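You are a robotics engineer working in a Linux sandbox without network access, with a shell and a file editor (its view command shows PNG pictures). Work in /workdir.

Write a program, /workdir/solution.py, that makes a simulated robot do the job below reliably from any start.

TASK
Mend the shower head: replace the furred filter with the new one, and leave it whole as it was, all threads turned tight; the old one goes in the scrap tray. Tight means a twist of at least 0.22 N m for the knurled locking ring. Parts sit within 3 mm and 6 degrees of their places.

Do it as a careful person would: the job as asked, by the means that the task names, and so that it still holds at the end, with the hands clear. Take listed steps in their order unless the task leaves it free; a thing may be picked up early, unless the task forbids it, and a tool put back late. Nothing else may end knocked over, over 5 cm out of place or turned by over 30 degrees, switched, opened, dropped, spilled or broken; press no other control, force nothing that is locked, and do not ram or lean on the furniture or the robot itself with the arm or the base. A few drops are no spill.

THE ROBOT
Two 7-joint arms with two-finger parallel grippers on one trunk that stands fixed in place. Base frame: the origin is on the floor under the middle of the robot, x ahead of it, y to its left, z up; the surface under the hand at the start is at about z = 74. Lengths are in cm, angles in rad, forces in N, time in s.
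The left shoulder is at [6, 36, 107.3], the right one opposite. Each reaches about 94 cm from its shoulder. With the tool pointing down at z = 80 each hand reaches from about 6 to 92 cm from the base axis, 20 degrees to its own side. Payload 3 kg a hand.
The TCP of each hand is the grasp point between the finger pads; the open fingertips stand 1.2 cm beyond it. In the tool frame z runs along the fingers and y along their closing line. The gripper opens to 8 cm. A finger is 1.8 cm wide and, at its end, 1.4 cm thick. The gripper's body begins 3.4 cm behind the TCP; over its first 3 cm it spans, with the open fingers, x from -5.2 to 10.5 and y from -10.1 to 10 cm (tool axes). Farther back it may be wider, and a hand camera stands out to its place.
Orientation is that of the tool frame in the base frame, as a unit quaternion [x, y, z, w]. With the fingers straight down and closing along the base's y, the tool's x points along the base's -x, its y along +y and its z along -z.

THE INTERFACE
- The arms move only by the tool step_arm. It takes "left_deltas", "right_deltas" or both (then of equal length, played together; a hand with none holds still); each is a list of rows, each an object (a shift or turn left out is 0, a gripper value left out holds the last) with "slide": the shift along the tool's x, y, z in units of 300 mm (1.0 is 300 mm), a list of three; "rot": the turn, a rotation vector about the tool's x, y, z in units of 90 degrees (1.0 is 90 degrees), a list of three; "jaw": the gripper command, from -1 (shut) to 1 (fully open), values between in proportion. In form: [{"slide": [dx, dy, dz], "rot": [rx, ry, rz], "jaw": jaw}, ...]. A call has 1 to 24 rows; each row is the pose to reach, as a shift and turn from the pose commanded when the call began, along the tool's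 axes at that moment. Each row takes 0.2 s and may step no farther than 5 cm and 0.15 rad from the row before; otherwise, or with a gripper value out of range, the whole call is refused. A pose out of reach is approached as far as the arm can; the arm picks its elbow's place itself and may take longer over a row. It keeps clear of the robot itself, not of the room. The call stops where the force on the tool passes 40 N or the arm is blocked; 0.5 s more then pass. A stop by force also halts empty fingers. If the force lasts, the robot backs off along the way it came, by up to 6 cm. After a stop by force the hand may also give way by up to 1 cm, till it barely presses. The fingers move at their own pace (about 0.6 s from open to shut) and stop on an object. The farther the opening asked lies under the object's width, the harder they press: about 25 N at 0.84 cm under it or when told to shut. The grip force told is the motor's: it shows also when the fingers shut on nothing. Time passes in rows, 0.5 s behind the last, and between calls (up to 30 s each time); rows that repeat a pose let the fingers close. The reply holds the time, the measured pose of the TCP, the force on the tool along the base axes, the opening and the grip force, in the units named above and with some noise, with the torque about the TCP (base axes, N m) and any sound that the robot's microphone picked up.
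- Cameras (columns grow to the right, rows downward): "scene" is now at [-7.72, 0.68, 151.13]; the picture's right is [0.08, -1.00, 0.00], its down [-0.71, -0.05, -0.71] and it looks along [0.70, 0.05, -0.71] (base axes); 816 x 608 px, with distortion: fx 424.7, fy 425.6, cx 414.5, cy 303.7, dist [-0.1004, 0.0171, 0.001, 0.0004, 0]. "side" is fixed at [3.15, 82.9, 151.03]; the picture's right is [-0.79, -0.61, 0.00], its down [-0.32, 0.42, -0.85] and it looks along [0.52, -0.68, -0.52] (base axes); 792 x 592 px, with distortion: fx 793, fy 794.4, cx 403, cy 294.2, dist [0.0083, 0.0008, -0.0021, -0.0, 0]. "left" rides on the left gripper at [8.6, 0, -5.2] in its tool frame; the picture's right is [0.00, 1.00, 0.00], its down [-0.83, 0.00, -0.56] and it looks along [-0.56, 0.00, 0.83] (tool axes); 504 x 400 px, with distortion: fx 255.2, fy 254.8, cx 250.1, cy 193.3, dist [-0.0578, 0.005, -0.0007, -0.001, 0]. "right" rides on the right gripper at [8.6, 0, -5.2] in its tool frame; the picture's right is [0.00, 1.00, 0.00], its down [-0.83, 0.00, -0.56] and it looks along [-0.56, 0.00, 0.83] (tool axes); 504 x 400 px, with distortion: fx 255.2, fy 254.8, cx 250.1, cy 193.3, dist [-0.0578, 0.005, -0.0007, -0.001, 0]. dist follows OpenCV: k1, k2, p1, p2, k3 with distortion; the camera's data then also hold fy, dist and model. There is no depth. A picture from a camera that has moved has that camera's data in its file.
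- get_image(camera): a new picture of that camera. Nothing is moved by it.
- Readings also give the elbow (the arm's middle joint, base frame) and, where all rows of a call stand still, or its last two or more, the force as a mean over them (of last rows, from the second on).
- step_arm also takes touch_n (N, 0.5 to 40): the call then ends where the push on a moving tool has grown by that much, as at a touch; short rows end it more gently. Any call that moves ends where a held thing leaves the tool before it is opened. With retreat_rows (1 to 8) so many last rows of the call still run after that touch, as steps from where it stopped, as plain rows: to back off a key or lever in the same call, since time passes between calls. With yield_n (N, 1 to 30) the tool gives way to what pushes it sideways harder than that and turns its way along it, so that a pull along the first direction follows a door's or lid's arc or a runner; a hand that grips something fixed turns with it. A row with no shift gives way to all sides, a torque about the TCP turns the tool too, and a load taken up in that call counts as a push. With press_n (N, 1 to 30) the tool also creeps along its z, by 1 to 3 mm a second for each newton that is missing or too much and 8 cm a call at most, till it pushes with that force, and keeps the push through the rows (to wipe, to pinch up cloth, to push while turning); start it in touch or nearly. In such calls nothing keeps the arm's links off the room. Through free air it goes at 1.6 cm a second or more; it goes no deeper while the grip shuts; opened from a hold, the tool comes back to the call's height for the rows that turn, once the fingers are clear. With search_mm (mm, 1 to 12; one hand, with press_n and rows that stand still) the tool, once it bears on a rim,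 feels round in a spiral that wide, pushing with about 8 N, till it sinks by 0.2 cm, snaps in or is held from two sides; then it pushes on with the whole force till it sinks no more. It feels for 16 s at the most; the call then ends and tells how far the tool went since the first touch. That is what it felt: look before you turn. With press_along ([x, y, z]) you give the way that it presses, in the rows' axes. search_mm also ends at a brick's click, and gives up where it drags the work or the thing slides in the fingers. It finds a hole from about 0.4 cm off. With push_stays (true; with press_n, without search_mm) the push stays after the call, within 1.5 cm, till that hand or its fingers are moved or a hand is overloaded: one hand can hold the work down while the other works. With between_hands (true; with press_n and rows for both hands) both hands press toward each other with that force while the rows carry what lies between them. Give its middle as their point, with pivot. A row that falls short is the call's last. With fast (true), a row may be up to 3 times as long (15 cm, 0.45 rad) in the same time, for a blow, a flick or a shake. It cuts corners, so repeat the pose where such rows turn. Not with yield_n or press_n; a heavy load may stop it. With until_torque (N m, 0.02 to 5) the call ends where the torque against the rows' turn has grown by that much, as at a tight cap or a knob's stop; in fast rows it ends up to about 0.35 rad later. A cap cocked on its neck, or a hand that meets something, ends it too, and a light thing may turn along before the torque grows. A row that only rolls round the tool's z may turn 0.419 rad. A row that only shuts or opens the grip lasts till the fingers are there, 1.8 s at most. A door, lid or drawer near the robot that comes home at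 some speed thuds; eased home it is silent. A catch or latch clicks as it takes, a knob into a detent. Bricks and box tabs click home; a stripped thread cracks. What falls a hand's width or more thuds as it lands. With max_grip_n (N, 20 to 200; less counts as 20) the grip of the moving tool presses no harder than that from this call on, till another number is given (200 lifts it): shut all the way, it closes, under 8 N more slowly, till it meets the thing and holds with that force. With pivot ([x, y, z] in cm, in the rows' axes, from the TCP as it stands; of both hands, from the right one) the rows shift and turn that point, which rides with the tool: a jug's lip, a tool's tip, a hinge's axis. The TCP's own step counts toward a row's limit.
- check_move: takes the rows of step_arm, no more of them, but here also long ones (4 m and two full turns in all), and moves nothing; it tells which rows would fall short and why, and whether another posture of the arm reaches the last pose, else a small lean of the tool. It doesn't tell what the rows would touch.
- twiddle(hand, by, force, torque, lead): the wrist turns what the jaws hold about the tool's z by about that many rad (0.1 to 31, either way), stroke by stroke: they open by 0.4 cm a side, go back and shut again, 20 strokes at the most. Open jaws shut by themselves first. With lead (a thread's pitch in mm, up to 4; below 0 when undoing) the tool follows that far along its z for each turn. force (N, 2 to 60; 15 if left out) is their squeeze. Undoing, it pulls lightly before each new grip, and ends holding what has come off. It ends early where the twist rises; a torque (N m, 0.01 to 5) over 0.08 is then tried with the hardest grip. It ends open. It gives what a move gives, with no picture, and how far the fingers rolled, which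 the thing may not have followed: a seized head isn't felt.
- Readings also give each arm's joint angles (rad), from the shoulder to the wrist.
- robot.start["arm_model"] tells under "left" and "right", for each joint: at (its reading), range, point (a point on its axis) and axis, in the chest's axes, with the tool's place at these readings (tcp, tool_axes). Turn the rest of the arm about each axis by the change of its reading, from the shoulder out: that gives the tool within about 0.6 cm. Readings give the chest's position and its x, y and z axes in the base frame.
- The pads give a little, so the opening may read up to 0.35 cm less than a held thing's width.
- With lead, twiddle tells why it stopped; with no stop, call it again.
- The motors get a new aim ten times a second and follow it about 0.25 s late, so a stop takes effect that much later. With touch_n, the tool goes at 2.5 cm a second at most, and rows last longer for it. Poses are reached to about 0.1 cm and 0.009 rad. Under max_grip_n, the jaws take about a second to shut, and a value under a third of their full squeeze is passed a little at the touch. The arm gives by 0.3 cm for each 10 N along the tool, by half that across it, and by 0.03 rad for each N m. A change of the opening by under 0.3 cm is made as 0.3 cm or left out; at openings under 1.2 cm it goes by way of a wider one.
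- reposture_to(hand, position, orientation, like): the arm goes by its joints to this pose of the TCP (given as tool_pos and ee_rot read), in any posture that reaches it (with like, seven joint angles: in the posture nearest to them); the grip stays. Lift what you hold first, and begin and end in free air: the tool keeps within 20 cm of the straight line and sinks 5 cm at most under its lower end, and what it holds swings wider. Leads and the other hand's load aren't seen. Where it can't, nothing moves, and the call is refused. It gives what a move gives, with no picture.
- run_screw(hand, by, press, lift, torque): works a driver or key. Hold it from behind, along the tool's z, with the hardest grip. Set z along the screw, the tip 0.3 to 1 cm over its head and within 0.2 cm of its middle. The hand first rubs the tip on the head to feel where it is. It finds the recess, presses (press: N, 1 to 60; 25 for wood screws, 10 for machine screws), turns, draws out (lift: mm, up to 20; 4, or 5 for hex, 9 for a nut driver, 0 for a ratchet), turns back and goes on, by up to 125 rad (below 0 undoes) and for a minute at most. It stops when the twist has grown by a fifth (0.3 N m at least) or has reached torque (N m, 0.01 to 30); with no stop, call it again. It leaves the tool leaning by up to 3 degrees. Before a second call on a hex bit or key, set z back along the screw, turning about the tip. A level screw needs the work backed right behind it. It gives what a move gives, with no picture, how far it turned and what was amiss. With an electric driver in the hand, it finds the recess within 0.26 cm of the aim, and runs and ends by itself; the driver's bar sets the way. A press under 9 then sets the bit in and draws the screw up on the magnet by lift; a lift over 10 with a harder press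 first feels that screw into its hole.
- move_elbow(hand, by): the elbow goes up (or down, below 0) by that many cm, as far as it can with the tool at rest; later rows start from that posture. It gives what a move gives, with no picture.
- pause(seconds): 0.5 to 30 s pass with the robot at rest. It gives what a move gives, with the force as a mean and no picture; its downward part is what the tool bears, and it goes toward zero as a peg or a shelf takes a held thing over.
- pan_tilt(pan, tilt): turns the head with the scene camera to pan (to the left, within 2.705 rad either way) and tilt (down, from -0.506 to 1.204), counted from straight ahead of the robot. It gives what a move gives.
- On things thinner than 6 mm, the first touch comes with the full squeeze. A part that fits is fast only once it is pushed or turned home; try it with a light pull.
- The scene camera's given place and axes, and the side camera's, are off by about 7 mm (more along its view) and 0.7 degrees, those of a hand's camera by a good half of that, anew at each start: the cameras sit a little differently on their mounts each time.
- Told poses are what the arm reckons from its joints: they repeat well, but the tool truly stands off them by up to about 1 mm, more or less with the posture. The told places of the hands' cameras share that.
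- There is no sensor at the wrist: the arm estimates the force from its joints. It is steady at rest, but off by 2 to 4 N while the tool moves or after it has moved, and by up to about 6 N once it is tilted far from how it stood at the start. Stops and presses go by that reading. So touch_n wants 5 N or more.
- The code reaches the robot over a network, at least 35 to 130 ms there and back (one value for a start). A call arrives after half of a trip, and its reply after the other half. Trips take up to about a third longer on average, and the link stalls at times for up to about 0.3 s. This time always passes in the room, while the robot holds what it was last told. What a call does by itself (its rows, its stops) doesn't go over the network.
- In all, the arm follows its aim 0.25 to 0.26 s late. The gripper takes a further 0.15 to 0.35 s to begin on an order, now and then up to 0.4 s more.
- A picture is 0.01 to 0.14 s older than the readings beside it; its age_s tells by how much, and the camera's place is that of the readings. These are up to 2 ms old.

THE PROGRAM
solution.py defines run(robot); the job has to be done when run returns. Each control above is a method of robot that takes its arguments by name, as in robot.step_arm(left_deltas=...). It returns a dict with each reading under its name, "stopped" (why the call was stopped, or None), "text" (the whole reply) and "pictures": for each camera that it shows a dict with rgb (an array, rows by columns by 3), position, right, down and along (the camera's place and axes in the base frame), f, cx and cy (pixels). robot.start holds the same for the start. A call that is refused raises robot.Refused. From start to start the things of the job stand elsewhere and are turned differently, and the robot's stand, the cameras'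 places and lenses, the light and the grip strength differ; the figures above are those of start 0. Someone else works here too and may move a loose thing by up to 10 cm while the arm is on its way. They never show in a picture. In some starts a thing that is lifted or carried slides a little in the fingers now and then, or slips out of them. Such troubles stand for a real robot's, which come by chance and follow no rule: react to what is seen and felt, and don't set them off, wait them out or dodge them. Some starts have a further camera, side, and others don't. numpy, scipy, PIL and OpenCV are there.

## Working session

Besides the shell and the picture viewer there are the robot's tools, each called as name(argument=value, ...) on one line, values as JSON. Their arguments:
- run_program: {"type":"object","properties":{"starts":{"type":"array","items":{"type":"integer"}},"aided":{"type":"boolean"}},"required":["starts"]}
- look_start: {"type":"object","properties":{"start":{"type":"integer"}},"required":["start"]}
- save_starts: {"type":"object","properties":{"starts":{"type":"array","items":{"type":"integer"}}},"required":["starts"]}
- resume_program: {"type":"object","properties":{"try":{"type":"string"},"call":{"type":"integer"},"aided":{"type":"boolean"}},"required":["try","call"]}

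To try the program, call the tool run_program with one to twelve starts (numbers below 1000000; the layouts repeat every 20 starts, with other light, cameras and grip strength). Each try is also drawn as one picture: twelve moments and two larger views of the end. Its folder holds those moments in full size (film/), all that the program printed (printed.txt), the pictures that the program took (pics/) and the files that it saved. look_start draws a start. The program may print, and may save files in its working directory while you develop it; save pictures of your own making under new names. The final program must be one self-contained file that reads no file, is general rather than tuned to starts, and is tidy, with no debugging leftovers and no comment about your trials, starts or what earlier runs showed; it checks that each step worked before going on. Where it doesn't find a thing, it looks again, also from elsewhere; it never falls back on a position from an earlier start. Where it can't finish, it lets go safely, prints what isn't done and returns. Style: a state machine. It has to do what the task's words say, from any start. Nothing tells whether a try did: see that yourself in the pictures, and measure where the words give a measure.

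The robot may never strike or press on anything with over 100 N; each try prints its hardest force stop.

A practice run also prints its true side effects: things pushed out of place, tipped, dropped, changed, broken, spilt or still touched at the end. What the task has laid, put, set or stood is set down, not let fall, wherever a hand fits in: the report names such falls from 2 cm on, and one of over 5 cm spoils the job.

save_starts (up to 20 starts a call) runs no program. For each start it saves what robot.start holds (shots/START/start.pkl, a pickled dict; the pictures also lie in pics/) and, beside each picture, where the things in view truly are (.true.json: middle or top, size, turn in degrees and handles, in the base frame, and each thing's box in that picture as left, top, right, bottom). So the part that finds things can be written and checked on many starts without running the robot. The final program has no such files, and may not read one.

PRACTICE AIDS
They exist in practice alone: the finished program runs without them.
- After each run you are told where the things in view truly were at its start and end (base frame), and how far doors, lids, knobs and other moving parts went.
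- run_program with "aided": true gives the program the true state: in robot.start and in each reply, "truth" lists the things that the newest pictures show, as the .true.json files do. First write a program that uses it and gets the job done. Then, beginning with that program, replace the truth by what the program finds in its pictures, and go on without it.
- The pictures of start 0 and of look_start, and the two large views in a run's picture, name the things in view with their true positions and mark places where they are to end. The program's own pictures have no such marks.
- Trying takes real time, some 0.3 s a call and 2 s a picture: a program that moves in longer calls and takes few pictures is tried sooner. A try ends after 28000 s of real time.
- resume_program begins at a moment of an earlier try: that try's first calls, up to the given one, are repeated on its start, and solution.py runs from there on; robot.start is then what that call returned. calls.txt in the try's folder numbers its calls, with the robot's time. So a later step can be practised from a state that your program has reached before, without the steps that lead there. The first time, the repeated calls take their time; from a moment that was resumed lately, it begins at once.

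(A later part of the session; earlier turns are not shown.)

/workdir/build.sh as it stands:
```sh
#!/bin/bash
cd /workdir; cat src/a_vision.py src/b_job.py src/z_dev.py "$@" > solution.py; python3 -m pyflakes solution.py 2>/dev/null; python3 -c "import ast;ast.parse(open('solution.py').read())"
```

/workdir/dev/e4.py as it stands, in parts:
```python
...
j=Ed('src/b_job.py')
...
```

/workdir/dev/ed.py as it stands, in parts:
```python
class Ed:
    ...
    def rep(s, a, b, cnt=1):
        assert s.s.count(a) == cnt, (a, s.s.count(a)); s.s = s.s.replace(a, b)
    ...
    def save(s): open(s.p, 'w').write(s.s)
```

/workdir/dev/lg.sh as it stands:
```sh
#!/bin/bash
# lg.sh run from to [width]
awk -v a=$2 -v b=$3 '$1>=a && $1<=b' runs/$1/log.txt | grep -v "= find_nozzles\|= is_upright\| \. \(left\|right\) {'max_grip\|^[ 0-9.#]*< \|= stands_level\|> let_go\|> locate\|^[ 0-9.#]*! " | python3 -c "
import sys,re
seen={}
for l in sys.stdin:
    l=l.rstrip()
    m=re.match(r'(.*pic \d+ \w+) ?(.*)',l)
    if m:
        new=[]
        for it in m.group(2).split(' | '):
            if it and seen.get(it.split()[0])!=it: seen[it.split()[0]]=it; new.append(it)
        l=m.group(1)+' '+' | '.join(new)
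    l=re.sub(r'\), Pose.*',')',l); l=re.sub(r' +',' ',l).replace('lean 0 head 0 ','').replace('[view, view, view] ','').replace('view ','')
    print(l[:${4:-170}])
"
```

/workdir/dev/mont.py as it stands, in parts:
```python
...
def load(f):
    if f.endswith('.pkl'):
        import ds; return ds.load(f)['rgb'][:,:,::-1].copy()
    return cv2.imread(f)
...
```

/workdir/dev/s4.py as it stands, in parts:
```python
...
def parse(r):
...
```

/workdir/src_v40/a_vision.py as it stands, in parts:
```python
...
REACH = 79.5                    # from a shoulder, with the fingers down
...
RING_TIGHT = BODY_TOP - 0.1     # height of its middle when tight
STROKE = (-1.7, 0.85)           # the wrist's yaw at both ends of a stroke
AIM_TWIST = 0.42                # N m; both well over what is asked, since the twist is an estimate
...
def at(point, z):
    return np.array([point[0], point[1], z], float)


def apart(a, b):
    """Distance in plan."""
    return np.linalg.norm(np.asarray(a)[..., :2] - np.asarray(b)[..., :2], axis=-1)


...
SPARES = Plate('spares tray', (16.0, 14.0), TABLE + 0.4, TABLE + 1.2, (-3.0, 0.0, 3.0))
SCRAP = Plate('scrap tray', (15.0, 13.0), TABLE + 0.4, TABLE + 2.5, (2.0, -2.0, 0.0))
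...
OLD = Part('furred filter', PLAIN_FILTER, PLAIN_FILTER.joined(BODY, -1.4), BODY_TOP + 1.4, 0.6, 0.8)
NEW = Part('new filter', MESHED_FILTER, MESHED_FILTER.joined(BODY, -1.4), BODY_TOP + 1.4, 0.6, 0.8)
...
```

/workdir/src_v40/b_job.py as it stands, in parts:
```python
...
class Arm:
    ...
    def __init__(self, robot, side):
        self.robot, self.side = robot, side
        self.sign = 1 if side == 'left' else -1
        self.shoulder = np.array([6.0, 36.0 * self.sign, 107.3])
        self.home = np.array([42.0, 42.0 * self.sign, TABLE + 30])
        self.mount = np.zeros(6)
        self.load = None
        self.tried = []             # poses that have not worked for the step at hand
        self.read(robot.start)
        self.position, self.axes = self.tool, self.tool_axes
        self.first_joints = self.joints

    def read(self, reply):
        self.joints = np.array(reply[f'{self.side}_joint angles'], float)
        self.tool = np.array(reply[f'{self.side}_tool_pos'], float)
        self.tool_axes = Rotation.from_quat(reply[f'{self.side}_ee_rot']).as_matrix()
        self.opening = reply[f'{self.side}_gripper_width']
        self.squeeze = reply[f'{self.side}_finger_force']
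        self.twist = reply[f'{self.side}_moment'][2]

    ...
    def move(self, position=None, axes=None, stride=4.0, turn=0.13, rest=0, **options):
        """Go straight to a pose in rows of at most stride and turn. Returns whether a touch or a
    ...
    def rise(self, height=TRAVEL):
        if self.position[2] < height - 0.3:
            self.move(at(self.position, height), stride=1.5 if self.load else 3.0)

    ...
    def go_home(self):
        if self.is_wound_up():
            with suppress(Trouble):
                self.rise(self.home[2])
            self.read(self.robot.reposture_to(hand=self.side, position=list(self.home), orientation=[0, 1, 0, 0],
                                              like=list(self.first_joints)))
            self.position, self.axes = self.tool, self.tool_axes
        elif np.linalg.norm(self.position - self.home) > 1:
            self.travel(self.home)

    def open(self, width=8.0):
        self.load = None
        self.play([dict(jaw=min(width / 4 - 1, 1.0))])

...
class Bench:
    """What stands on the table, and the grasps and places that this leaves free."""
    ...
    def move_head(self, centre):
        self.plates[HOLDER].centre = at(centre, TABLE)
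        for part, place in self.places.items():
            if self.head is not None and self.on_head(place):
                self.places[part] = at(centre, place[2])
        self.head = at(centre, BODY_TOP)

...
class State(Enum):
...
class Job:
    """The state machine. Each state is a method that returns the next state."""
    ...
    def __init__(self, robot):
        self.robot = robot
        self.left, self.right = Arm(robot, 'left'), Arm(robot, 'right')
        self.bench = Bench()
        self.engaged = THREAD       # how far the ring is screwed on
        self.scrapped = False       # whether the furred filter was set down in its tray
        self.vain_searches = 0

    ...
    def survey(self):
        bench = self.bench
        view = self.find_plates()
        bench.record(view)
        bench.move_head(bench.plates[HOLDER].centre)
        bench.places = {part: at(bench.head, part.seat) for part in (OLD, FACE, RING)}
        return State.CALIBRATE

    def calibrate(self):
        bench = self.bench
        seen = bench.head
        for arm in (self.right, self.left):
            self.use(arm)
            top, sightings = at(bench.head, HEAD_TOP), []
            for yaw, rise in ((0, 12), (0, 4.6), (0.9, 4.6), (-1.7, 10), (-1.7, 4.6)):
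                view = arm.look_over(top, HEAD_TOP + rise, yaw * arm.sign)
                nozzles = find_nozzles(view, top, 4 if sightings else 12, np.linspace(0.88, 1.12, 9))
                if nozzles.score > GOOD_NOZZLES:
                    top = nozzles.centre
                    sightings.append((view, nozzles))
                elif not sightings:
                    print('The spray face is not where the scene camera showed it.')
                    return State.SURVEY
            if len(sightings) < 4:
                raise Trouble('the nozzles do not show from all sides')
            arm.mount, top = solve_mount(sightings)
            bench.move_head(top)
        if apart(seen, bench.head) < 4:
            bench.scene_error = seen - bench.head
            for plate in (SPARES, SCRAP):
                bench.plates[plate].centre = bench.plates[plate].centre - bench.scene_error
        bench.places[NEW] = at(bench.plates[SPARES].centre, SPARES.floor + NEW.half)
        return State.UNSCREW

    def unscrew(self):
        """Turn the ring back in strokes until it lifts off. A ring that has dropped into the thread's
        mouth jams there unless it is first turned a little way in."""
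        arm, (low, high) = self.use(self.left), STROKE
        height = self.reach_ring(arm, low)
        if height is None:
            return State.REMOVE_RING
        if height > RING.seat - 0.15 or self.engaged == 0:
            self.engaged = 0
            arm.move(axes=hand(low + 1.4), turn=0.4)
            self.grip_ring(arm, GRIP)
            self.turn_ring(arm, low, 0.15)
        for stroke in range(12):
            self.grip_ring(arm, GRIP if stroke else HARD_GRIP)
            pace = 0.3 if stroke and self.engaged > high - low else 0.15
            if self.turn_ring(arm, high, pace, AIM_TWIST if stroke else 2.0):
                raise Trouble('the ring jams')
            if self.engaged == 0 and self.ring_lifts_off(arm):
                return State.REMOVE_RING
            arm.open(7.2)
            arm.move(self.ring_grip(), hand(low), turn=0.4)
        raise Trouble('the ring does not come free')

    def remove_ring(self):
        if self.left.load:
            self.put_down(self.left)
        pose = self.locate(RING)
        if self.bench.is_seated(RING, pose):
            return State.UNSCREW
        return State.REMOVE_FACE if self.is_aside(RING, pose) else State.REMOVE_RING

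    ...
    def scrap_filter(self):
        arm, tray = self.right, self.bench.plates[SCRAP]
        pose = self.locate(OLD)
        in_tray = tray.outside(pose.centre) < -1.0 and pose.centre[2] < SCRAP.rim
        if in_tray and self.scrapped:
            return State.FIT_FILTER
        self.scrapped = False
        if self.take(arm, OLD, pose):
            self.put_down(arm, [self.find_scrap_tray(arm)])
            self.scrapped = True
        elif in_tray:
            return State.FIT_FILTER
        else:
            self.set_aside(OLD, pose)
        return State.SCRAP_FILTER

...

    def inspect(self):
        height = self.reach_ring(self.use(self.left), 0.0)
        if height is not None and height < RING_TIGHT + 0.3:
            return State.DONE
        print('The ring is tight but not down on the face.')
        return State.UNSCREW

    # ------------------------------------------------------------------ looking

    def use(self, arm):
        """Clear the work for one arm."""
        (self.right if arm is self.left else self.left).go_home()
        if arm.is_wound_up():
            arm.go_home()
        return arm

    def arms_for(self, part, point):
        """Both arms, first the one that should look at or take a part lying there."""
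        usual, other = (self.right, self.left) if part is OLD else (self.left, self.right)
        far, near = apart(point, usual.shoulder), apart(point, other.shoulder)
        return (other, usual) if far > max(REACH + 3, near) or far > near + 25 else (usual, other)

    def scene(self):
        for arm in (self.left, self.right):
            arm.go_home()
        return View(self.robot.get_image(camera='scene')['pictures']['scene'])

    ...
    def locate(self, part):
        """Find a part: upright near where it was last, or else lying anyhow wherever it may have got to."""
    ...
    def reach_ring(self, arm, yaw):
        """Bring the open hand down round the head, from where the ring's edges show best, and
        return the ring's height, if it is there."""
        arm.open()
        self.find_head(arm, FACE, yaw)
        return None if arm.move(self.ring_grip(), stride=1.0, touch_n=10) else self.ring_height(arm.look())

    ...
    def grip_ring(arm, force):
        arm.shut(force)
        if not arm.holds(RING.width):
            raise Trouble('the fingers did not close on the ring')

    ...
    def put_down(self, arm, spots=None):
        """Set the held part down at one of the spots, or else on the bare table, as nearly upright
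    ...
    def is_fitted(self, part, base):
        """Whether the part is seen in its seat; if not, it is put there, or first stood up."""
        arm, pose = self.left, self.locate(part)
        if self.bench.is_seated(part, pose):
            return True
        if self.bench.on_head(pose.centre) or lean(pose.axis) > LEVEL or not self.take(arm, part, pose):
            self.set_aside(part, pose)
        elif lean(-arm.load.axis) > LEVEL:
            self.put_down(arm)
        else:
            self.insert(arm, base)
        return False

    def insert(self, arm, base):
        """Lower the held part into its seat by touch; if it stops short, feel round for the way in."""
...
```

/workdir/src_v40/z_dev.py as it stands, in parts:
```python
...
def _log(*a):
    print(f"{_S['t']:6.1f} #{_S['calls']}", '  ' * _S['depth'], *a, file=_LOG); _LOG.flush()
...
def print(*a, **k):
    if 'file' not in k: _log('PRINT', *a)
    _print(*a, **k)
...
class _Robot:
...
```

```bash
cd /workdir && grep -h "until_torque" runs/041_start56/log.txt | cut -c1-170 | head -30; echo; dev/lg.sh 041_start62 250 330 230; echo;  dev/lg.sh 041_start60 240 300 200; echo; dev/lg.sh 041_start65 195 235 200
```

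```text
  60.2 #35    . left {'until_torque': 2.0} [58.17, -6.3, 82.53] F [1.4, -1.4, 1.3] M [0.17, 0.22, -0.02] w 5.57 27.4 
  67.6 #39    . left {'until_torque': 0.42} [58.21, -6.32, 82.6] F [1.0, -1.9, 0.0] M [-0.08, 0.12, -0.1] w 5.64 29.2 
  75.0 #43    . left {'until_torque': 0.42} [58.15, -6.3, 82.71] F [-0.6, -2.2, 0.9] M [-0.04, -0.04, -0.21] w 5.69 28.8 
  84.2 #47    . left {'until_torque': 0.42} [58.17, -6.3, 82.78] F [-0.3, -0.3, 1.0] M [0.12, 0.02, -0.25] w 5.74 29.0 stopped in row 9 (left hand): the torque grew by th
 103.9 #57    . left {'until_torque': 2.0} [58.19, -6.27, 82.87] F [3.9, 0.6, 2.0] M [-0.01, -0.04, -0.11] w 5.74 29.4 
 111.0 #61    . left {'until_torque': 0.42} [58.21, -6.27, 83.01] F [-0.1, 0.2, 1.4] M [-0.08, -0.02, -0.09] w 5.74 28.0 
 119.3 #65    . left {'until_torque': 0.42} [58.21, -6.32, 83.07] F [0.9, 0.5, 0.9] M [-0.02, 0.07, 0.03] w 5.69 29.0 
 130.9 #69    . left {'until_torque': 0.42} [58.17, -6.28, 83.25] F [2.0, 0.3, 1.1] M [-0.08, 0.29, 0.01] w 5.6 28.6 
 345.5 #211    . left {'press_n': 4, 'until_torque': 0.42} [58.2, -6.25, 82.98] F [3.7, -1.1, 3.5] M [0.06, -0.05, -0.07] w 5.72 29.2 
 354.6 #215    . left {'until_torque': 0.42} [58.14, -6.05, 82.82] F [7.4, 1.6, 1.4] M [-0.19, -0.4, -0.22] w 5.74 28.4 
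 363.9 #219    . left {'until_torque': 0.42} [58.12, -6.02, 82.76] F [7.1, -0.2, 0.7] M [-0.01, -0.49, 0.14] w 5.72 28.1 
 374.3 #223    . left {'until_torque': 0.42} [58.14, -6.02, 82.68] F [7.2, 0.2, 0.8] M [0.16, -0.3, 0.05] w 5.68 28.7 
 382.5 #227    . left {'until_torque': 0.42} [58.18, -6.03, 82.64] F [7.2, -0.9, 1.3] M [0.19, -0.49, -0.1] w 5.58 28.4 
 391.6 #231    . left {'until_torque': 0.42} [58.16, -6.09, 82.49] F [7.5, -0.1, 1.4] M [-0.16, -0.4, -0.03] w 5.58 27.9 
 399.5 #235    . left {'until_torque': 0.42} [58.1, -6.1, 82.4] F [8.4, -0.3, 2.2] M [0.05, -0.03, 0.04] w 5.58 26.5 
 406.1 #239    . left {'until_torque': 0.42} [57.89, -6.19, 82.37] F [1.8, -2.2, 2.0] M [-0.05, 0.02, -0.09] w 5.62 27.0 
 413.6 #243    . left {'until_torque': 0.42} [57.96, -6.17, 82.38] F [1.6, -2.1, 0.5] M [0.16, -0.01, 0.02] w 5.6 29.2 stopped in row 11 (left hand): the torque grew by t

 250.4 #157 > insert left new filter
 250.4 #157 > find_head left new filter
 255.4 #160 pic 30 left 
 255.4 #160 = fit_upright [71.08 3.93 83.4 ] 1.50 -> [Pose([71.1 3.91 83.4 ] s 0.63)
 255.4 #160 = measure_load left -> Pose([72.62 3.94 91.31] lean 0 head 74 s 0.68)
 262.0 #163 . left {'touch_n': 5} [71.12, 3.81, 85.64] F [-0.1, -0.1, 0.1] M [-0.09, -0.07, -0.04] w 4.29 24.4 stopped in row 17 (left hand): the force on the tool changed by as much as was asked; the commanded pose now lies on th
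 262.0 #164 pic 31 left 
 262.0 #164 = measure_load left -> Pose([71.18 3.87 84.29] lean 0 head 21 s 0.64)
 279.6 #165 . left {'press_n': 8, 'search_mm': 3} [71.28, 3.68, 85.58] F [0.4, 3.0, 7.4] M [0.05, 0.03, -0.15] w 4.29 24.5 the left tool went since the first touch: [0.12, -0.1, -0.04]
 279.6 #166 pic 32 left 
 279.6 #166 = measure_load left -> Pose([71.27 3.8 84.27] lean 2 head -12 s 0.60)
 279.6 #166 PRINT While trying to fit the spray face: the spray face does not go into its seat.
 279.6 #166 > put_down left
 281.1 #168 = choose -> Grasp([43.34 -4.89 77.04] z [ 0.05 0. -1. ] y [0. 1. 0.])
 289.1 #171 . left {'touch_n': 12} [43.38, -4.87, 78.94] F [0.5, -0.2, 0.1] M [-0.09, 0.02, -0.02] w 4.29 24.1
 291.9 #172 . left {'touch_n': 5} [43.43, -4.86, 77.04] F [-0.3, -0.4, 0.3] M [0.0, -0.08, -0.02] w 4.29 25.4 stopped in row 11 (left hand): the force on the tool changed by as much as was asked; the commanded pose now lies on the
 297.9 #177 > fit_face
 297.9 #177 > find_standing spray face [43.48 -4.75 75.73]
 299.6 #180 pic 33 left 
 299.6 #180 = fit_upright [43.48 -4.75 75.7 ] 2 -> [Pose([43.55 -4.87 75.7 ] s 0.43)]
 299.6 #180 > take left spray face Pose([43.55 -4.87 75.7 ] s 0.43)
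 299.6 #181 = choose -> Grasp([43.55 -4.87 76.8 ] z [ 0. 0. -1.] y [0. 1. 0.])
 307.7 #184 . left {'touch_n': 12} [43.48, -4.84, 80.8] F [0.5, -0.9, 0.2] M [0.06, 0.05, -0.05] w 6.69 0.0
 307.7 #185 pic 34 left 
 310.1 #186 . left {'touch_n': 10} [43.43, -4.88, 76.79] F [1.1, -1.2, -0.3] M [0.03, 0.09, -0.14] w 6.69 0.0
 312.6 #187 > insert left new filter
 312.6 #187 > find_head left new filter
 317.5 #190 pic 35 left 
 317.5 #190 = fit_upright [71.1 3.91 83.4 ] 1.50 -> [Pose([71.17 3.97 83.4 ] s 0.59)
 317.5 #190 = measure_load left -> Pose([72.71 3.91 91.04] lean 0 head 17 s 0.65)
 325.0 #193 . left {'touch_n': 5} [71.13, 3.92, 85.04] F [0.6, -1.2, 1.9] M [0.05, -0.02, 0.03] w 4.29 24.3 stopped in row 22 (left hand): the force on the tool changed by as much as was asked; the commanded pose now lies on the r
 325.0 #194 pic 36 left 
 325.0 #194 = measure_load left -> Pose([71.2 4. 83.71] lean 0 head -0 s 0.63)
 328.5 #197 > fit_face
 328.5 #197 > find_standing spray face [71.2 4. 83.71]

 241.2 #144 > fit_filter
 241.2 #144 > find_standing new filter [72.02 5.76 83.47]
 243.4 #147 pic 27 left 
 243.4 #147 = fit_upright [71.98 5.76 83.4 ] 1.50 -> [Pose([72.09 5.79 83.4 ] s 0.62)
 243.4 #147 > fit_face
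 243.4 #147 > find_standing spray face [43.41 14.68 75.7 ]
 246.9 #150 pic 28 left 
 246.9 #150 = fit_upright [43.41 14.68 75.7 ] 2 -> [Pose([43.47 14.66 75.7 ] s 0.58)]
 246.9 #150 > take left spray face Pose([43.47 14.66 75.7 ] s 0.58)
 246.9 #151 = choose -> Grasp([43.47 14.66 76.8 ] z [ 0. 0. -1.] y [0. 1. 0.])
 255.4 #154 . left {'touch_n': 12} [43.49, 14.65, 80.73] F [-0.3, -0.4, 0.0] M [0.14, 0.13, 0.11] w 6.67 0.1
 255.4 #155 pic 29 left 
 255.4 #155 PRINT While trying to fit the spray face: the spray face is no longer where it was seen.
 259.9 #158 > fit_face
 259.9 #158 > find_standing spray face [43.47 14.66 75.7 ]
 261.5 #161 pic 30 left 
 261.5 #161 = fit_upright [43.47 14.66 75.7 ] 2 -> [Pose([44.24 16.78 75.7 ] s 0.13)
 261.5 #161 = fit_upright [43.47 14.66 75.7 ] 12 -> [Pose([36.79 8.3 75.7 ] s 0.60)
 264.4 #163 pic 31 left 
 264.4 #163 = fit_upright [36.79 8.3 75.7 ] 2 -> [Pose([36.85 8.27 75.7 ] s 0.54)
 264.4 #163 > take left spray face Pose([36.85 8.27 75.7 ] s 0.54)
 264.4 #164 = choose -> Grasp([36.85 8.27 76.8 ] z [ 0. 0. -1.] y [0. 1. 0.])
 272.9 #167 . left {'touch_n': 12} [36.81, 8.36, 80.79] F [-0.3, 0.7, -1.0] M [0.03, 0.18, 0.16] w 6.67 0.0
 272.9 #168 pic 32 left 
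 275.3 #169 . left {'touch_n': 10} [36.79, 8.34, 76.75] F [0.6, -0.5, 0.0] M [0.21, 0.23, 0.1] w 6.67 0.0
 277.3 #170 > insert left new filter
 277.3 #170 > find_head left new filter
 282.7 #173 pic 33 left 
 282.7 #173 = fit_upright [72.09 5.79 83.4 ] 1.50 -> [Pose([72.08 5.81 83.4 ] s 0.67)
 282.7 #173 = measure_load left -> Pose([73.53 5.72 91.26] lean 0 head 128 s 0.66)
 289.7 #176 . left {'touch_n': 5} [72.21, 5.83, 85.36] F [0.2, 0.8, 0.8] M [-0.12, 0.06, 0.27] w 4.38 30.4 stopped in row 18 (left hand): the force on the tool changed by as much as was asked; the com
 289.7 #177 pic 34 left 
 289.7 #177 = measure_load left -> Pose([72.11 5.82 84.34] lean 0 head -180 s 0.65)
 297.2 #178 . left {'press_n': 8, 'search_mm': 3} [72.18, 5.51, 84.76] F [0.1, 0.3, 0.4] M [-0.08, 0.01, 0.14] w 4.38 29.3 the left tool went since the first touch: [-0.05, -0.31, -0.56] | stopped in 
 297.2 #179 pic 35 left 
 297.2 #179 = measure_load left -> Pose([72.07 5.54 83.8 ] lean 2 head -24 s 0.63)

 199.0 #127 pic 23 left 
 199.0 #127 = fit_upright [64.1 32.59 75.8 ] 2 -> [Pose([64.67 32.89 75.8 ] s 0.75)
 199.0 #127 > take left new filter Pose([64.67 32.89 75.8 ] s 0.75)
 199.0 #128 = choose -> Grasp([64.67 32.89 76.6 ] z [ 0. 0. -1.] y [0. 1. 0.])
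 207.6 #131 . left {'touch_n': 12} [64.62, 32.87, 80.62] F [0.0, 0.7, -2.2] M [-0.17, -0.08, 0.12] w 5.18 0.1
 207.6 #132 pic 24 left 
 207.6 #132 PRINT While trying to fit the new filter: the new filter is no longer where it was seen.
 211.0 #135 > fit_filter
 211.0 #135 > find_standing new filter [64.67 32.89 75.8 ]
 212.5 #138 pic 25 left 
 212.5 #138 = fit_upright [64.67 32.89 75.8 ] 2 -> [Pose([66.36 35.36 75.8 ] s 0.66)
 212.5 #138 > take left new filter Pose([66.36 35.36 75.8 ] s 0.66)
 212.5 #139 = choose -> Grasp([66.36 35.36 76.6 ] z [ 0. 0. -1.] y [0. 1. 0.])
 221.3 #142 . left {'touch_n': 12} [66.4, 35.4, 80.61] F [0.7, 0.1, -0.9] M [-0.08, 0.04, 0.05] w 5.18 0.1
 221.3 #143 pic 26 left 
 223.6 #144 . left {'touch_n': 10} [66.39, 35.45, 76.64] F [-0.5, 0.8, -0.6] M [-0.16, -0.22, 0.05] w 5.18 0.1
 225.3 #145 > insert left body
 225.3 #145 > find_head left body
 230.5 #148 pic 27 left 
 230.5 #148 = fit_upright [52.57 0.46 82. ] 1.50 -> [Pose([52.61 0.33 82. ] s 0.59)
 230.5 #148 = measure_load left -> Pose([53.96 0.39 89.68] lean 1 head -149 s 0.60)
```

View /workdir/runs/041_start62/film.png

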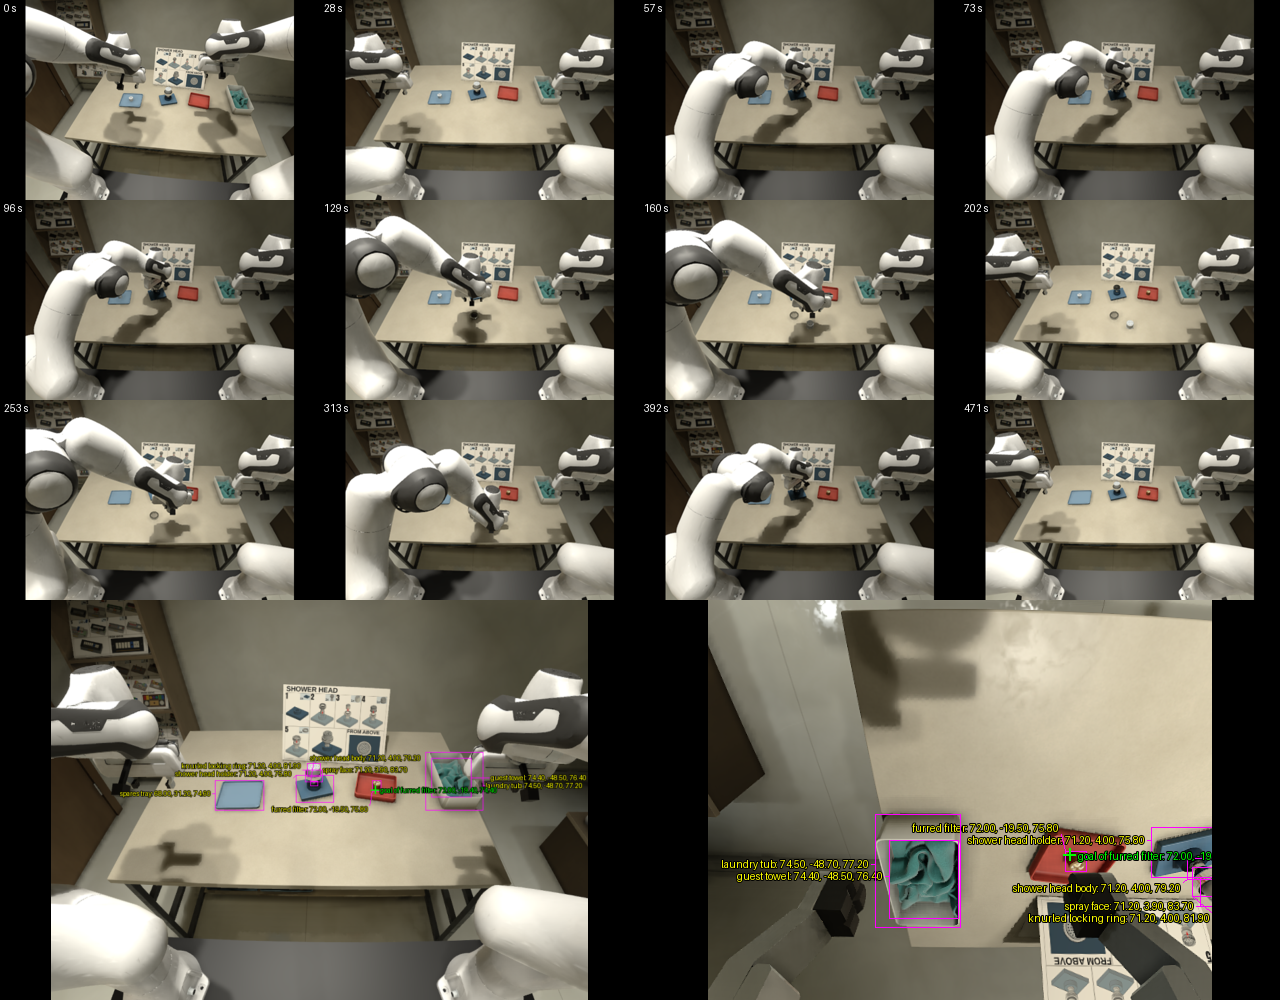

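```bash
cd /workdir && cat src/a_vision.py src/b_job.py > /tmp/final.py && python3 -m pyflakes /tmp/final.py; python3 -m pycodestyle --max-line-length=120 /tmp/final.py 2>&1 | head; awk 'length>120{print FILENAME": "FNR": "length}' /tmp/final.py; python3 - <<'E'
import ast,re,collections
src=open('/tmp/final.py').read()
t=ast.parse(src)
names=set()
for n in ast.walk(t):
    if isinstance(n,(ast.FunctionDef,ast.ClassDef)): names.add(n.name)
    if isinstance(n,ast.Name) and isinstance(n.ctx,ast.Store): names.add(n.id)
    if isinstance(n,ast.Attribute) and isinstance(n.ctx,ast.Store): names.add(n.attr)
    if isinstance(n,ast.arg): names.add(n.arg)
    if isinstance(n,ast.alias): names.add(n.asname or n.name)
for nm in sorted(names):
    c=len(re.findall(r'\b'+re.escape(nm)+r'\b',src))
    if c<2: print('once',nm)
E
grep -n -i "start\b\|trial\|run \|debug\|earlier" /tmp/final.py
```

```text
python3.13: No module named pycodestyle
once calibrate
once fit_face
once fit_filter
once fit_ring
once inspect
once remove_face
once remove_ring
once scrap_filter
once survey
once tighten
91:    """Points on the level plane through centre; rows run along x, columns along y."""
165:        """How well the picture's edges run along the tangents, for each set of points."""
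531:        self.read(robot.start)
1159:        start = arm.yaw
1160:        if self.engaged == 0 and yaw < start:
1163:            resisted = arm.move(self.ring_grip(start - yaw), hand(yaw), turn=pace, until_torque=limit)
1164:        self.engaged = max(self.engaged + start - arm.yaw, 0)
python3.13: No module named pyflakes
```

```bash
cd /workdir && ls shots | head -30 | tr '\n' ' '; ls shots/0 shots/0/pics 2>/dev/null; python3 - <<'E'
import json,glob,numpy as np
L=np.array([6,36]);R=np.array([6,-36])
for s in range(20):
    T={}
    for f in glob.glob(f'shots/{s}/**/*.true.json',recursive=True):
        d=json.load(open(f))
        for t in (d if isinstance(d,list) else d.get('things',d.get('truth',[]))):
            if 'centre' in t: T[t['name']]=t
    def p(n): return np.array(T[n]['centre'][:2]) if n in T else np.array([np.nan]*2)
    h,sp,sc,lf,tub=p('shower head body'),p('spares tray'),p('scrap tray'),p('shower head leaflet'),p('laundry tub')
    print(s,'head',h,'L %.1f R %.1f'%(np.linalg.norm(h-L),np.linalg.norm(h-R)),'spares',sp,'L %.1f'%np.linalg.norm(sp-L),'scrap',sc,'R %.1f'%np.linalg.norm(sc-R),'leaflet',lf,'tub',tub)
E
```

```text
0 1 10 11 12 13 14 15 16 17 18 19 2 3 4 5 6 7 8 9 shots/0:
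pics
start.pkl

shots/0/pics:
000_left.json
000_left.png
000_left.true.json
000_right.json
000_right.png
000_right.true.json
000_scene.json
000_scene.png
000_scene.true.json
000_side.json
000_side.png
000_side.true.json
0 head [71.9  5.7] L 72.5 R 78.0 spares [71.1 28.1] L 65.6 scrap [nan nan] R nan leaflet [nan nan] tub [nan nan]
1 head [68.8  4. ] L 70.5 R 74.5 spares [66.8 28.7] L 61.2 scrap [ 70.7 -28.5] R 65.1 leaflet [nan nan] tub [nan nan]
2 head [71.2  4. ] L 72.6 R 76.5 spares [68.  31.2] L 62.2 scrap [ 72.  -19.4] R 68.1 leaflet [nan nan] tub [ 74.5 -48.7]
3 head [63.7 -4.2] L 70.3 R 65.9 spares [62.6 16.6] L 59.8 scrap [ 68.  -33.5] R 62.1 leaflet [90.8 -0.9] tub [ 69.5 -58.7]
4 head [67.8  0.5] L 71.3 R 71.8 spares [60.  22.2] L 55.7 scrap [ 65.  -31.3] R 59.2 leaflet [nan nan] tub [nan nan]
5 head [52.7  0.4] L 58.7 R 59.2 spares [64.7 32.9] L 58.8 scrap [ 69.6 -22.7] R 65.0 leaflet [nan nan] tub [nan nan]
6 head [57.4 -3.8] L 65.0 R 60.7 spares [60.6 24.4] L 55.8 scrap [ 62.  -24.6] R 57.1 leaflet [nan nan] tub [nan nan]
7 head [66.2  0.1] L 70.1 R 70.2 spares [72.9 17.5] L 69.4 scrap [ 71.5 -32.9] R 65.6 leaflet [nan nan] tub [nan nan]
8 head [ 56.8 -13.3] L 70.8 R 55.6 spares [59.8 13.7] L 58.2 scrap [ 60.4 -36.7] R 54.4 leaflet [nan nan] tub [ 64.5 -63.7]
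9 head [65.8 -2.8] L 71.3 R 68.4 spares [63.  29.7] L 57.3 scrap [ 58.8 -20.8] R 54.9 leaflet [87.9 11.3] tub [ 64.5 -48.7]
10 head [62.9  4.9] L 64.8 R 70.1 spares [58.  25.9] L 53.0 scrap [ 58.2 -20.9] R 54.3 leaflet [87.7 -6. ] tub [nan nan]
11 head [59.2 -4.7] L 67.0 R 61.7 spares [57.8 18.1] L 54.8 scrap [ 57.3 -24. ] R 52.7 leaflet [85.5 -2.5] tub [nan nan]
12 head [61.1 12.4] L 59.9 R 73.3 spares [58.9 31.9] L 53.1 scrap [ 62.9 -19.6] R 59.2 leaflet [86.4 -1.8] tub [nan nan]
13 head [53.3 -6.9] L 63.9 R 55.5 spares [60.5 18.7] L 57.2 scrap [ 69.  -29.6] R 63.3 leaflet [85.5  6.3] tub [ 64.5 -58.7]
14 head [65.8  1.4] L 69.1 R 70.5 spares [61.1 29.2] L 55.5 scrap [ 63.1 -17.8] R 59.9 leaflet [84.4 -5.5] tub [ 64.5 -48.7]
15 head [54.6 -4.7] L 63.4 R 57.8 spares [63.2 16.2] L 60.5 scrap [ 57.4 -32.8] R 51.5 leaflet [ 88.7 -20.5] tub [nan nan]
16 head [58.2 -6.3] L 67.2 R 60.1 spares [63.  27.4] L 57.6 scrap [ 57.7 -25.1] R 52.8 leaflet [ 88.9 -10.6] tub [nan nan]
17 head [69.4 -3. ] L 74.4 R 71.5 spares [63.6 26.3] L 58.4 scrap [ 68.9 -27.5] R 63.5 leaflet [89.4 -0.1] tub [ 64.5 -53.7]
18 head [77.8  1.8] L 79.5 R 81.1 spares [69.5 24.3] L 64.6 scrap [ 68.2 -17.2] R 65.0 leaflet [nan nan] tub [nan nan]
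19 head [59.5  0. ] L 64.5 R 64.5 spares [63.7 27.7] L 58.3 scrap [ 57.7 -26.4] R 52.6 leaflet [89.4  4.8] tub [ 64.5 -53.7]
```

```bash
cd /workdir && cat dev/ed.py && python3 - <<'E'
import sys; sys.path.insert(0,'dev')
from ed import Ed
e=Ed('src/b_job.py')
e.rep("""            self.read(self.robot.reposture_to(hand=self.side, position=list(self.home), orientation=[0, 1, 0, 0],
                                              like=list(self.first_joints)))
            self.position, self.axes = self.tool, self.tool_axes
        elif np.linalg.norm(self.position - self.home) > 1:
""","""            with suppress(self.robot.Refused):
                self.read(self.robot.reposture_to(hand=self.side, position=list(self.home), orientation=[0, 1, 0, 0],
                                                  like=list(self.first_joints)))
                self.position, self.axes = self.tool, self.tool_axes
        if np.linalg.norm(self.position - self.home) > 1:
""")
e.rep("""        self.mount = np.zeros(6)
        self.load = None
""","""        self.stroke = sorted(self.sign * yaw for yaw in STROKE)
        self.mount = np.zeros(6)
        self.load = None
""")
e.rep("""        self.bench = Bench()
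        self.engaged""","""        self.fitter = None          # the arm that works at the head
        self.scrapper = None        # the arm that serves the scrap tray
        self.bench = Bench()
        self.engaged""")
e.rep("""        bench.places[NEW] = at(bench.plates[SPARES].centre, SPARES.floor + NEW.half)
        return State.UNSCREW
""","""        bench.places[NEW] = at(bench.plates[SPARES].centre, SPARES.floor + NEW.half)
        self.fitter, self.scrapper = (self.nearer_arm(bench.plates[plate].centre) for plate in (SPARES, SCRAP))
        if apart(bench.head, self.fitter.shoulder) > REACH:
            self.fitter = self.nearer_arm(bench.head)
        return State.UNSCREW
""")
e.rep("""        arm, (low, high) = self.use(self.left), STROKE
        height = self.reach_ring(arm, low)""","""        arm = self.use(self.fitter)
        low, high = arm.stroke
        height = self.reach_ring(arm, low)""")
e.rep("""        if self.left.load:
            self.put_down(self.left)
""","""        if self.fitter.load:
            self.put_down(self.fitter)
""")
e.rep("arm, tray = self.right, self.bench.plates[SCRAP]","arm, tray = self.scrapper, self.bench.plates[SCRAP]")
e.rep("""        arm, (low, high) = self.use(self.left), STROKE
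        if self.reach_ring(arm, high) is None:""","""        arm = self.use(self.fitter)
        low, high = arm.stroke
        if self.reach_ring(arm, high) is None:""")
e.rep("height = self.reach_ring(self.use(self.left), 0.0)","height = self.reach_ring(self.use(self.fitter), 0.0)")
e.rep("""    # ------------------------------------------------------------------ looking

    def use(self, arm):
        \"\"\"Clear the work for one arm.\"\"\"
        (self.right if arm is self.left else self.left).go_home()
""","""    # ------------------------------------------------------------------ choosing an arm

    def other(self, arm):
        return self.right if arm is self.left else self.left

    def nearer_arm(self, point):
        return self.left if point[1] > 0 else self.right

    def use(self, arm):
        \"\"\"Clear the work for one arm.\"\"\"
        self.other(arm).go_home()
""")
e.rep("""        usual, other = (self.right, self.left) if part is OLD else (self.left, self.right)
""","""        usual = self.scrapper if part is OLD else self.fitter
        other = self.other(usual)
""")
e.rep("""    def scene(self):
""","""    # ------------------------------------------------------------------ looking

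    def scene(self):
""")
e.rep("arm, pose = self.left, self.locate(part)","arm, pose = self.fitter, self.locate(part)")
e.save()
e=Ed('src/a_vision.py')
e.rep("# the wrist's yaw at both ends of a stroke","# the left hand's yaw at both ends of a stroke")
e.save()
E
grep -n "self\.left\|self\.right" src/b_job.py
cat > dev/right.py <<'E'
# force the right arm into the fitting role
_cal = Job.calibrate
def _cal2(job):
    state = _cal(job); job.fitter = job.right; _log('FITTER right'); return state
Job.calibrate = _cal2
E
cat > dev/undefined.py <<'E'
import symtable,builtins,sys,ast,re
src=open(sys.argv[1]).read(); top=symtable.symtable(src,'f','exec')
known={s.get_name() for s in top.get_symbols() if s.is_assigned() or s.is_imported() or s.is_namespace()}|set(dir(builtins))
used=set()
def walk(t):
    for s in t.get_symbols():
        if s.is_referenced() and (s.is_global() or t is top):
            used.add(s.get_name())
            if s.get_name() not in known: print('undefined',s.get_name(),t.get_name())
        if t is not top and t.get_type()=='function' and s.is_local() and not s.is_referenced() and s.get_name() not in('_','self','cls') and not any(s.get_name() in [q.get_name() for q in c.get_symbols()] for c in t.get_children()): print('unused local',s.get_name(),t.get_name())
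    for c in t.get_children(): walk(c)
walk(top)
print('unused globals',sorted(known-set(dir(builtins))-used))
print('long',[i+1 for i,l in enumerate(src.split('\n')) if len(l)>120 or l!=l.rstrip()])
E
cat src/a_vision.py src/b_job.py > /tmp/final.py; python3 dev/undefined.py /tmp/final.py; ./build.sh dev/right.py
```

```text
class Ed:
    def __init__(s, p): s.p = p; s.s = open(p).read()
    def rep(s, a, b, cnt=1):
        assert s.s.count(a) == cnt, (a, s.s.count(a)); s.s = s.s.replace(a, b)
    def between(s, a, b, new):
        i = s.s.index(a); j = s.s.index(b, i); s.s = s.s[:i] + new + s.s[j:]
    def save(s): open(s.p, 'w').write(s.s)
369:        self.left, self.right = Arm(robot, 'left'), Arm(robot, 'right')
385:        for arm in (self.left, self.right):
412:        for arm in (self.right, self.left):
531:        return self.right if arm is self.left else self.left
534:        return self.left if point[1] > 0 else self.right
553:        for arm in (self.left, self.right):
815:        for arm in (self.left, self.right):
unused local .0 genexpr
unused local .0 genexpr
unused local turn nozzle_pattern
unused local .0 genexpr
unused local height joined
unused local .0 genexpr
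unused local .0 genexpr
unused local floor_point fit_lying
unused local is_borne fit_lying
unused local .0 genexpr
unused local .0 genexpr
unused local .0 genexpr
unused local .0 genexpr
unused local .0 genexpr
unused local .0 genexpr
unused local .0 genexpr
unused local away suspects
unused local known suspects
unused local .0 genexpr
unused local .0 genexpr
unused local .0 genexpr
unused local .0 genexpr
unused local arm find_lying
unused local stand find_lying
unused local .0 genexpr
unused globals ['run']
long []
```

run_program(starts=[8,17,29,43], aided=true)

```text
start 8: the program ran to its end; ended at 444 s after 279 calls; force stops 0; side effects: none; picture: runs/042_start8/film.png
truly, at the start (base frame, cm): shower head holder middle [56.8, -13.3, 75.8], turned -120.0 degrees; shower head body middle [56.8, -13.3, 79.2], turned -120.0 degrees; new filter middle [59.8, 13.7, 75.8], turned -77.0 degrees; spray face middle [56.8, -13.3, 83.7], turned -120.0 degrees; knurled locking ring middle [56.8, -13.3, 81.9], turned -120.0 degrees; scrap tray top [60.4, -36.7, 74.4], turned -97.0 degrees; scrap tray middle [60.4, -36.7, 75.2], turned -97.0 degrees; spares tray middle [59.8, 13.7, 74.6], turned -77.0 degrees; guest towel middle [64.4, -63.5, 76.4], its own corners [[52.7, -59.5, 74.7], [54.3, -69.9, 74.7], [75.1, -69.9, 76.5], [76.9, -57.5, 78.9]], 26% lying open; laundry tub middle [64.5, -63.7, 77.2], turned -90.0 degrees
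truly, at the end (base frame, cm): shower head holder middle [56.8, -13.3, 75.8], turned -121.0 degrees; shower head body middle [56.8, -13.3, 79.2], turned -124.0 degrees; new filter middle [56.9, -13.4, 83.4], turned -84.0 degrees; spray face middle [56.9, -13.4, 83.7], turned -124.0 degrees; knurled locking ring middle [56.8, -13.3, 81.9], turned -136.0 degrees; furred filter middle [60.3, -36.8, 75.8], turned -120.0 degrees; scrap tray top [60.4, -36.7, 74.4], turned -97.0 degrees; scrap tray middle [60.4, -36.7, 75.2], turned -97.0 degrees; guest towel middle [64.4, -63.5, 76.4], its own corners [[52.7, -59.5, 74.7], [54.3, -69.9, 74.7], [75.1, -69.9, 76.5], [76.9, -57.5, 78.9]], 26% lying open; laundry tub middle [64.5, -63.7, 77.2], turned -90.0 degrees; spares tray middle [59.8, 13.7, 74.6], turned -77.0 degrees
While trying to put the locking ring on: the locking ring is no longer where it was seen.
nip 0.24 0.33
nip 0.76 0.1
The shower head is mended.
t 443.7 real 536

start 17: the program ran to its end; ended at 460 s after 291 calls; force stops 0; side effects: none; picture: runs/042_start17/film.png
truly, at the start (base frame, cm): shower head holder middle [69.4, -3.0, 75.8], turned -142.0 degrees; shower head body middle [69.4, -3.0, 79.2], turned -142.0 degrees; new filter middle [63.6, 26.3, 75.8], turned -91.0 degrees; spray face middle [69.4, -3.0, 83.7], turned -142.0 degrees; knurled locking ring middle [69.4, -3.0, 81.9], turned -142.0 degrees; scrap tray top [68.9, -27.5, 74.4], turned -86.0 degrees; spares tray middle [63.6, 26.3, 74.6], turned -91.0 degrees; scrap tray middle [68.9, -27.5, 75.2], turned -86.0 degrees; shower head leaflet middle [89.4, -0.1, 87.3], turned -90.0 degrees; guest towel middle [64.4, -53.5, 76.4], its own corners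 [[52.7, -49.5, 74.7], [54.3, -59.9, 74.7], [75.0, -59.9, 76.5], [76.9, -47.6, 78.9]], 26% lying open; laundry tub middle [64.5, -53.7, 77.2], turned -90.0 degrees
truly, at the end (base frame, cm): shower head holder middle [69.4, -3.0, 75.8], turned -142.0 degrees; shower head body middle [69.4, -3.0, 79.2], turned -146.0 degrees; new filter middle [69.4, -2.9, 83.4], turned -116.0 degrees; spray face middle [69.3, -3.0, 83.7], turned -139.0 degrees; knurled locking ring middle [69.4, -3.0, 81.9], turned -168.0 degrees; furred filter middle [68.8, -27.7, 75.8], turned -144.0 degrees; scrap tray top [68.9, -27.5, 74.4], turned -86.0 degrees; guest towel middle [64.4, -53.5, 76.4], its own corners [[52.7, -49.5, 74.7], [54.3, -59.9, 74.7], [75.0, -59.9, 76.5], [76.9, -47.6, 78.9]], 26% lying open; laundry tub middle [64.5, -53.7, 77.2], turned -90.0 degrees; spares tray middle [63.6, 26.3, 74.6], turned -91.0 degrees; scrap tray middle [68.9, -27.5, 75.2], turned -86.0 degrees
nip 0.54 0.09
The shower head is mended.
t 460.0 real 552

start 29: the program ran to its end; ended at 461 s after 313 calls; force stops 0; side effects: none; picture: runs/042_start29/film.png
truly, at the start (base frame, cm): shower head holder middle [65.8, -2.8, 75.8], turned -107.0 degrees; shower head body middle [65.8, -2.8, 79.2], turned -107.0 degrees; new filter middle [62.9, 29.7, 75.8], turned -116.0 degrees; spray face middle [65.8, -2.8, 83.7], turned -107.0 degrees; knurled locking ring middle [65.8, -2.8, 81.9], turned -107.0 degrees; scrap tray top [58.8, -20.8, 74.4], turned -108.0 degrees; spares tray middle [62.9, 29.7, 74.6], turned -116.0 degrees; scrap tray middle [58.8, -20.8, 75.2], turned -108.0 degrees; guest towel middle [64.4, -48.5, 76.4], its own corners [[52.7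, -44.5, 74.7], [54.3, -54.9, 74.7], [75.1, -54.9, 76.5], [76.9, -42.5, 78.9]], 26% lying open; laundry tub middle [64.5, -48.7, 77.2], turned -90.0 degrees; shower head leaflet middle [87.9, 11.3, 87.3], turned -89.0 degrees
truly, at the end (base frame, cm): shower head holder middle [65.8, -2.8, 75.8], turned -107.0 degrees; shower head body middle [65.8, -2.8, 79.2], turned -110.0 degrees; new filter middle [65.8, -2.8, 83.4], turned -178.0 degrees; spray face middle [65.8, -2.7, 83.7], turned -100.0 degrees; knurled locking ring middle [65.8, -2.8, 81.9], turned -132.0 degrees; furred filter middle [58.7, -20.9, 75.8], turned -103.0 degrees; scrap tray top [58.8, -20.8, 74.4], turned -108.0 degrees; guest towel middle [64.4, -48.5, 76.4], its own corners [[52.7, -44.5, 74.7], [54.3, -54.9, 74.7], [75.1, -54.9, 76.5], [76.9, -42.5, 78.9]], 26% lying open; laundry tub middle [64.5, -48.7, 77.2], turned -90.0 degrees; spares tray middle [62.9, 29.7, 74.6], turned -116.0 degrees; scrap tray middle [58.8, -20.8, 75.2], turned -108.0 degrees
nip 0.77 0.1
The shower head is mended.
t 460.7 real 556

start 43: the program ran to its end; ended at 431 s after 248 calls; force stops 0; side effects: none; picture: runs/042_start43/film.png
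truly, at the start (base frame, cm): shower head holder middle [63.7, -4.2, 75.8], turned -97.0 degrees; shower head body middle [63.7, -4.2, 79.2], turned -97.0 degrees; new filter middle [62.6, 16.6, 75.8], turned -74.0 degrees; spray face middle [63.7, -4.2, 83.7], turned -97.0 degrees; knurled locking ring middle [63.7, -4.2, 81.9], turned -97.0 degrees; scrap tray top [68.0, -33.5, 74.4], turned -73.0 degrees; scrap tray middle [68.0, -33.5, 75.2], turned -73.0 degrees; spares tray middle [62.6, 16.6, 74.6], turned -74.0 degrees; shower head leaflet middle [90.8, -0.9, 87.3], turned -83.0 degrees; guest towel middle [69.4, -58.5, 76.4], its own corners [[57.7, -54.5, 74.7], [59.3, -64.9, 74.7], [80.0, -64.9, 76.5], [81.9, -52.6, 78.9]], 26% lying open; laundry tub middle [69.5, -58.7, 77.2], turned -90.0 degrees
truly, at the end (base frame, cm): shower head holder middle [63.7, -4.2, 75.8], turned -98.0 degrees; shower head body middle [63.7, -4.2, 79.2], turned -101.0 degrees; new filter middle [63.8, -4.2, 83.4], turned -80.0 degrees; spray face middle [63.8, -4.2, 83.7], turned -104.0 degrees; knurled locking ring middle [63.7, -4.2, 81.9], turned -114.0 degrees; furred filter middle [68.0, -33.5, 75.8], turned -95.0 degrees; scrap tray top [68.0, -33.5, 74.4], turned -73.0 degrees; scrap tray middle [68.0, -33.5, 75.2], turned -73.0 degrees; guest towel middle [69.4, -58.5, 76.4], its own corners [[57.7, -54.5, 74.7], [59.3, -64.9, 74.7], [80.0, -64.9, 76.5], [81.9, -52.6, 78.9]], 26% lying open; laundry tub middle [69.5, -58.7, 77.2], turned -90.0 degrees; spares tray middle [62.6, 16.6, 74.6], turned -74.0 degrees
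nip 0.78 0.08
The shower head is mended.
t 430.6 real 534
```

```bash
cd /workdir && cat > dev/far.py <<'E'
# prelude: drag the holder out of the left arm's reach, then run the job afresh
_run0 = run
def run(robot):
    r = _Robot(robot); j = r.job = Job(r); j.survey(); j.calibrate()
    for arm, goal in ((j.left, (76.0, -1.0)), (j.right, (78.5, -6.0))):
        j.use(arm); j.reach_ring(arm, 0.0); j.grip_ring(arm, 30)
        arm.move(at(goal, arm.position[2]), stride=0.3)
        j.bench.move_head(arm.tool); arm.open(); arm.rise(); arm.go_home()
    robot.start.update(robot.pause(seconds=0.5))
    _log('PRELUDE OVER')
    _run0(robot)
E
./build.sh dev/far.py
```

```text
(no output)
```

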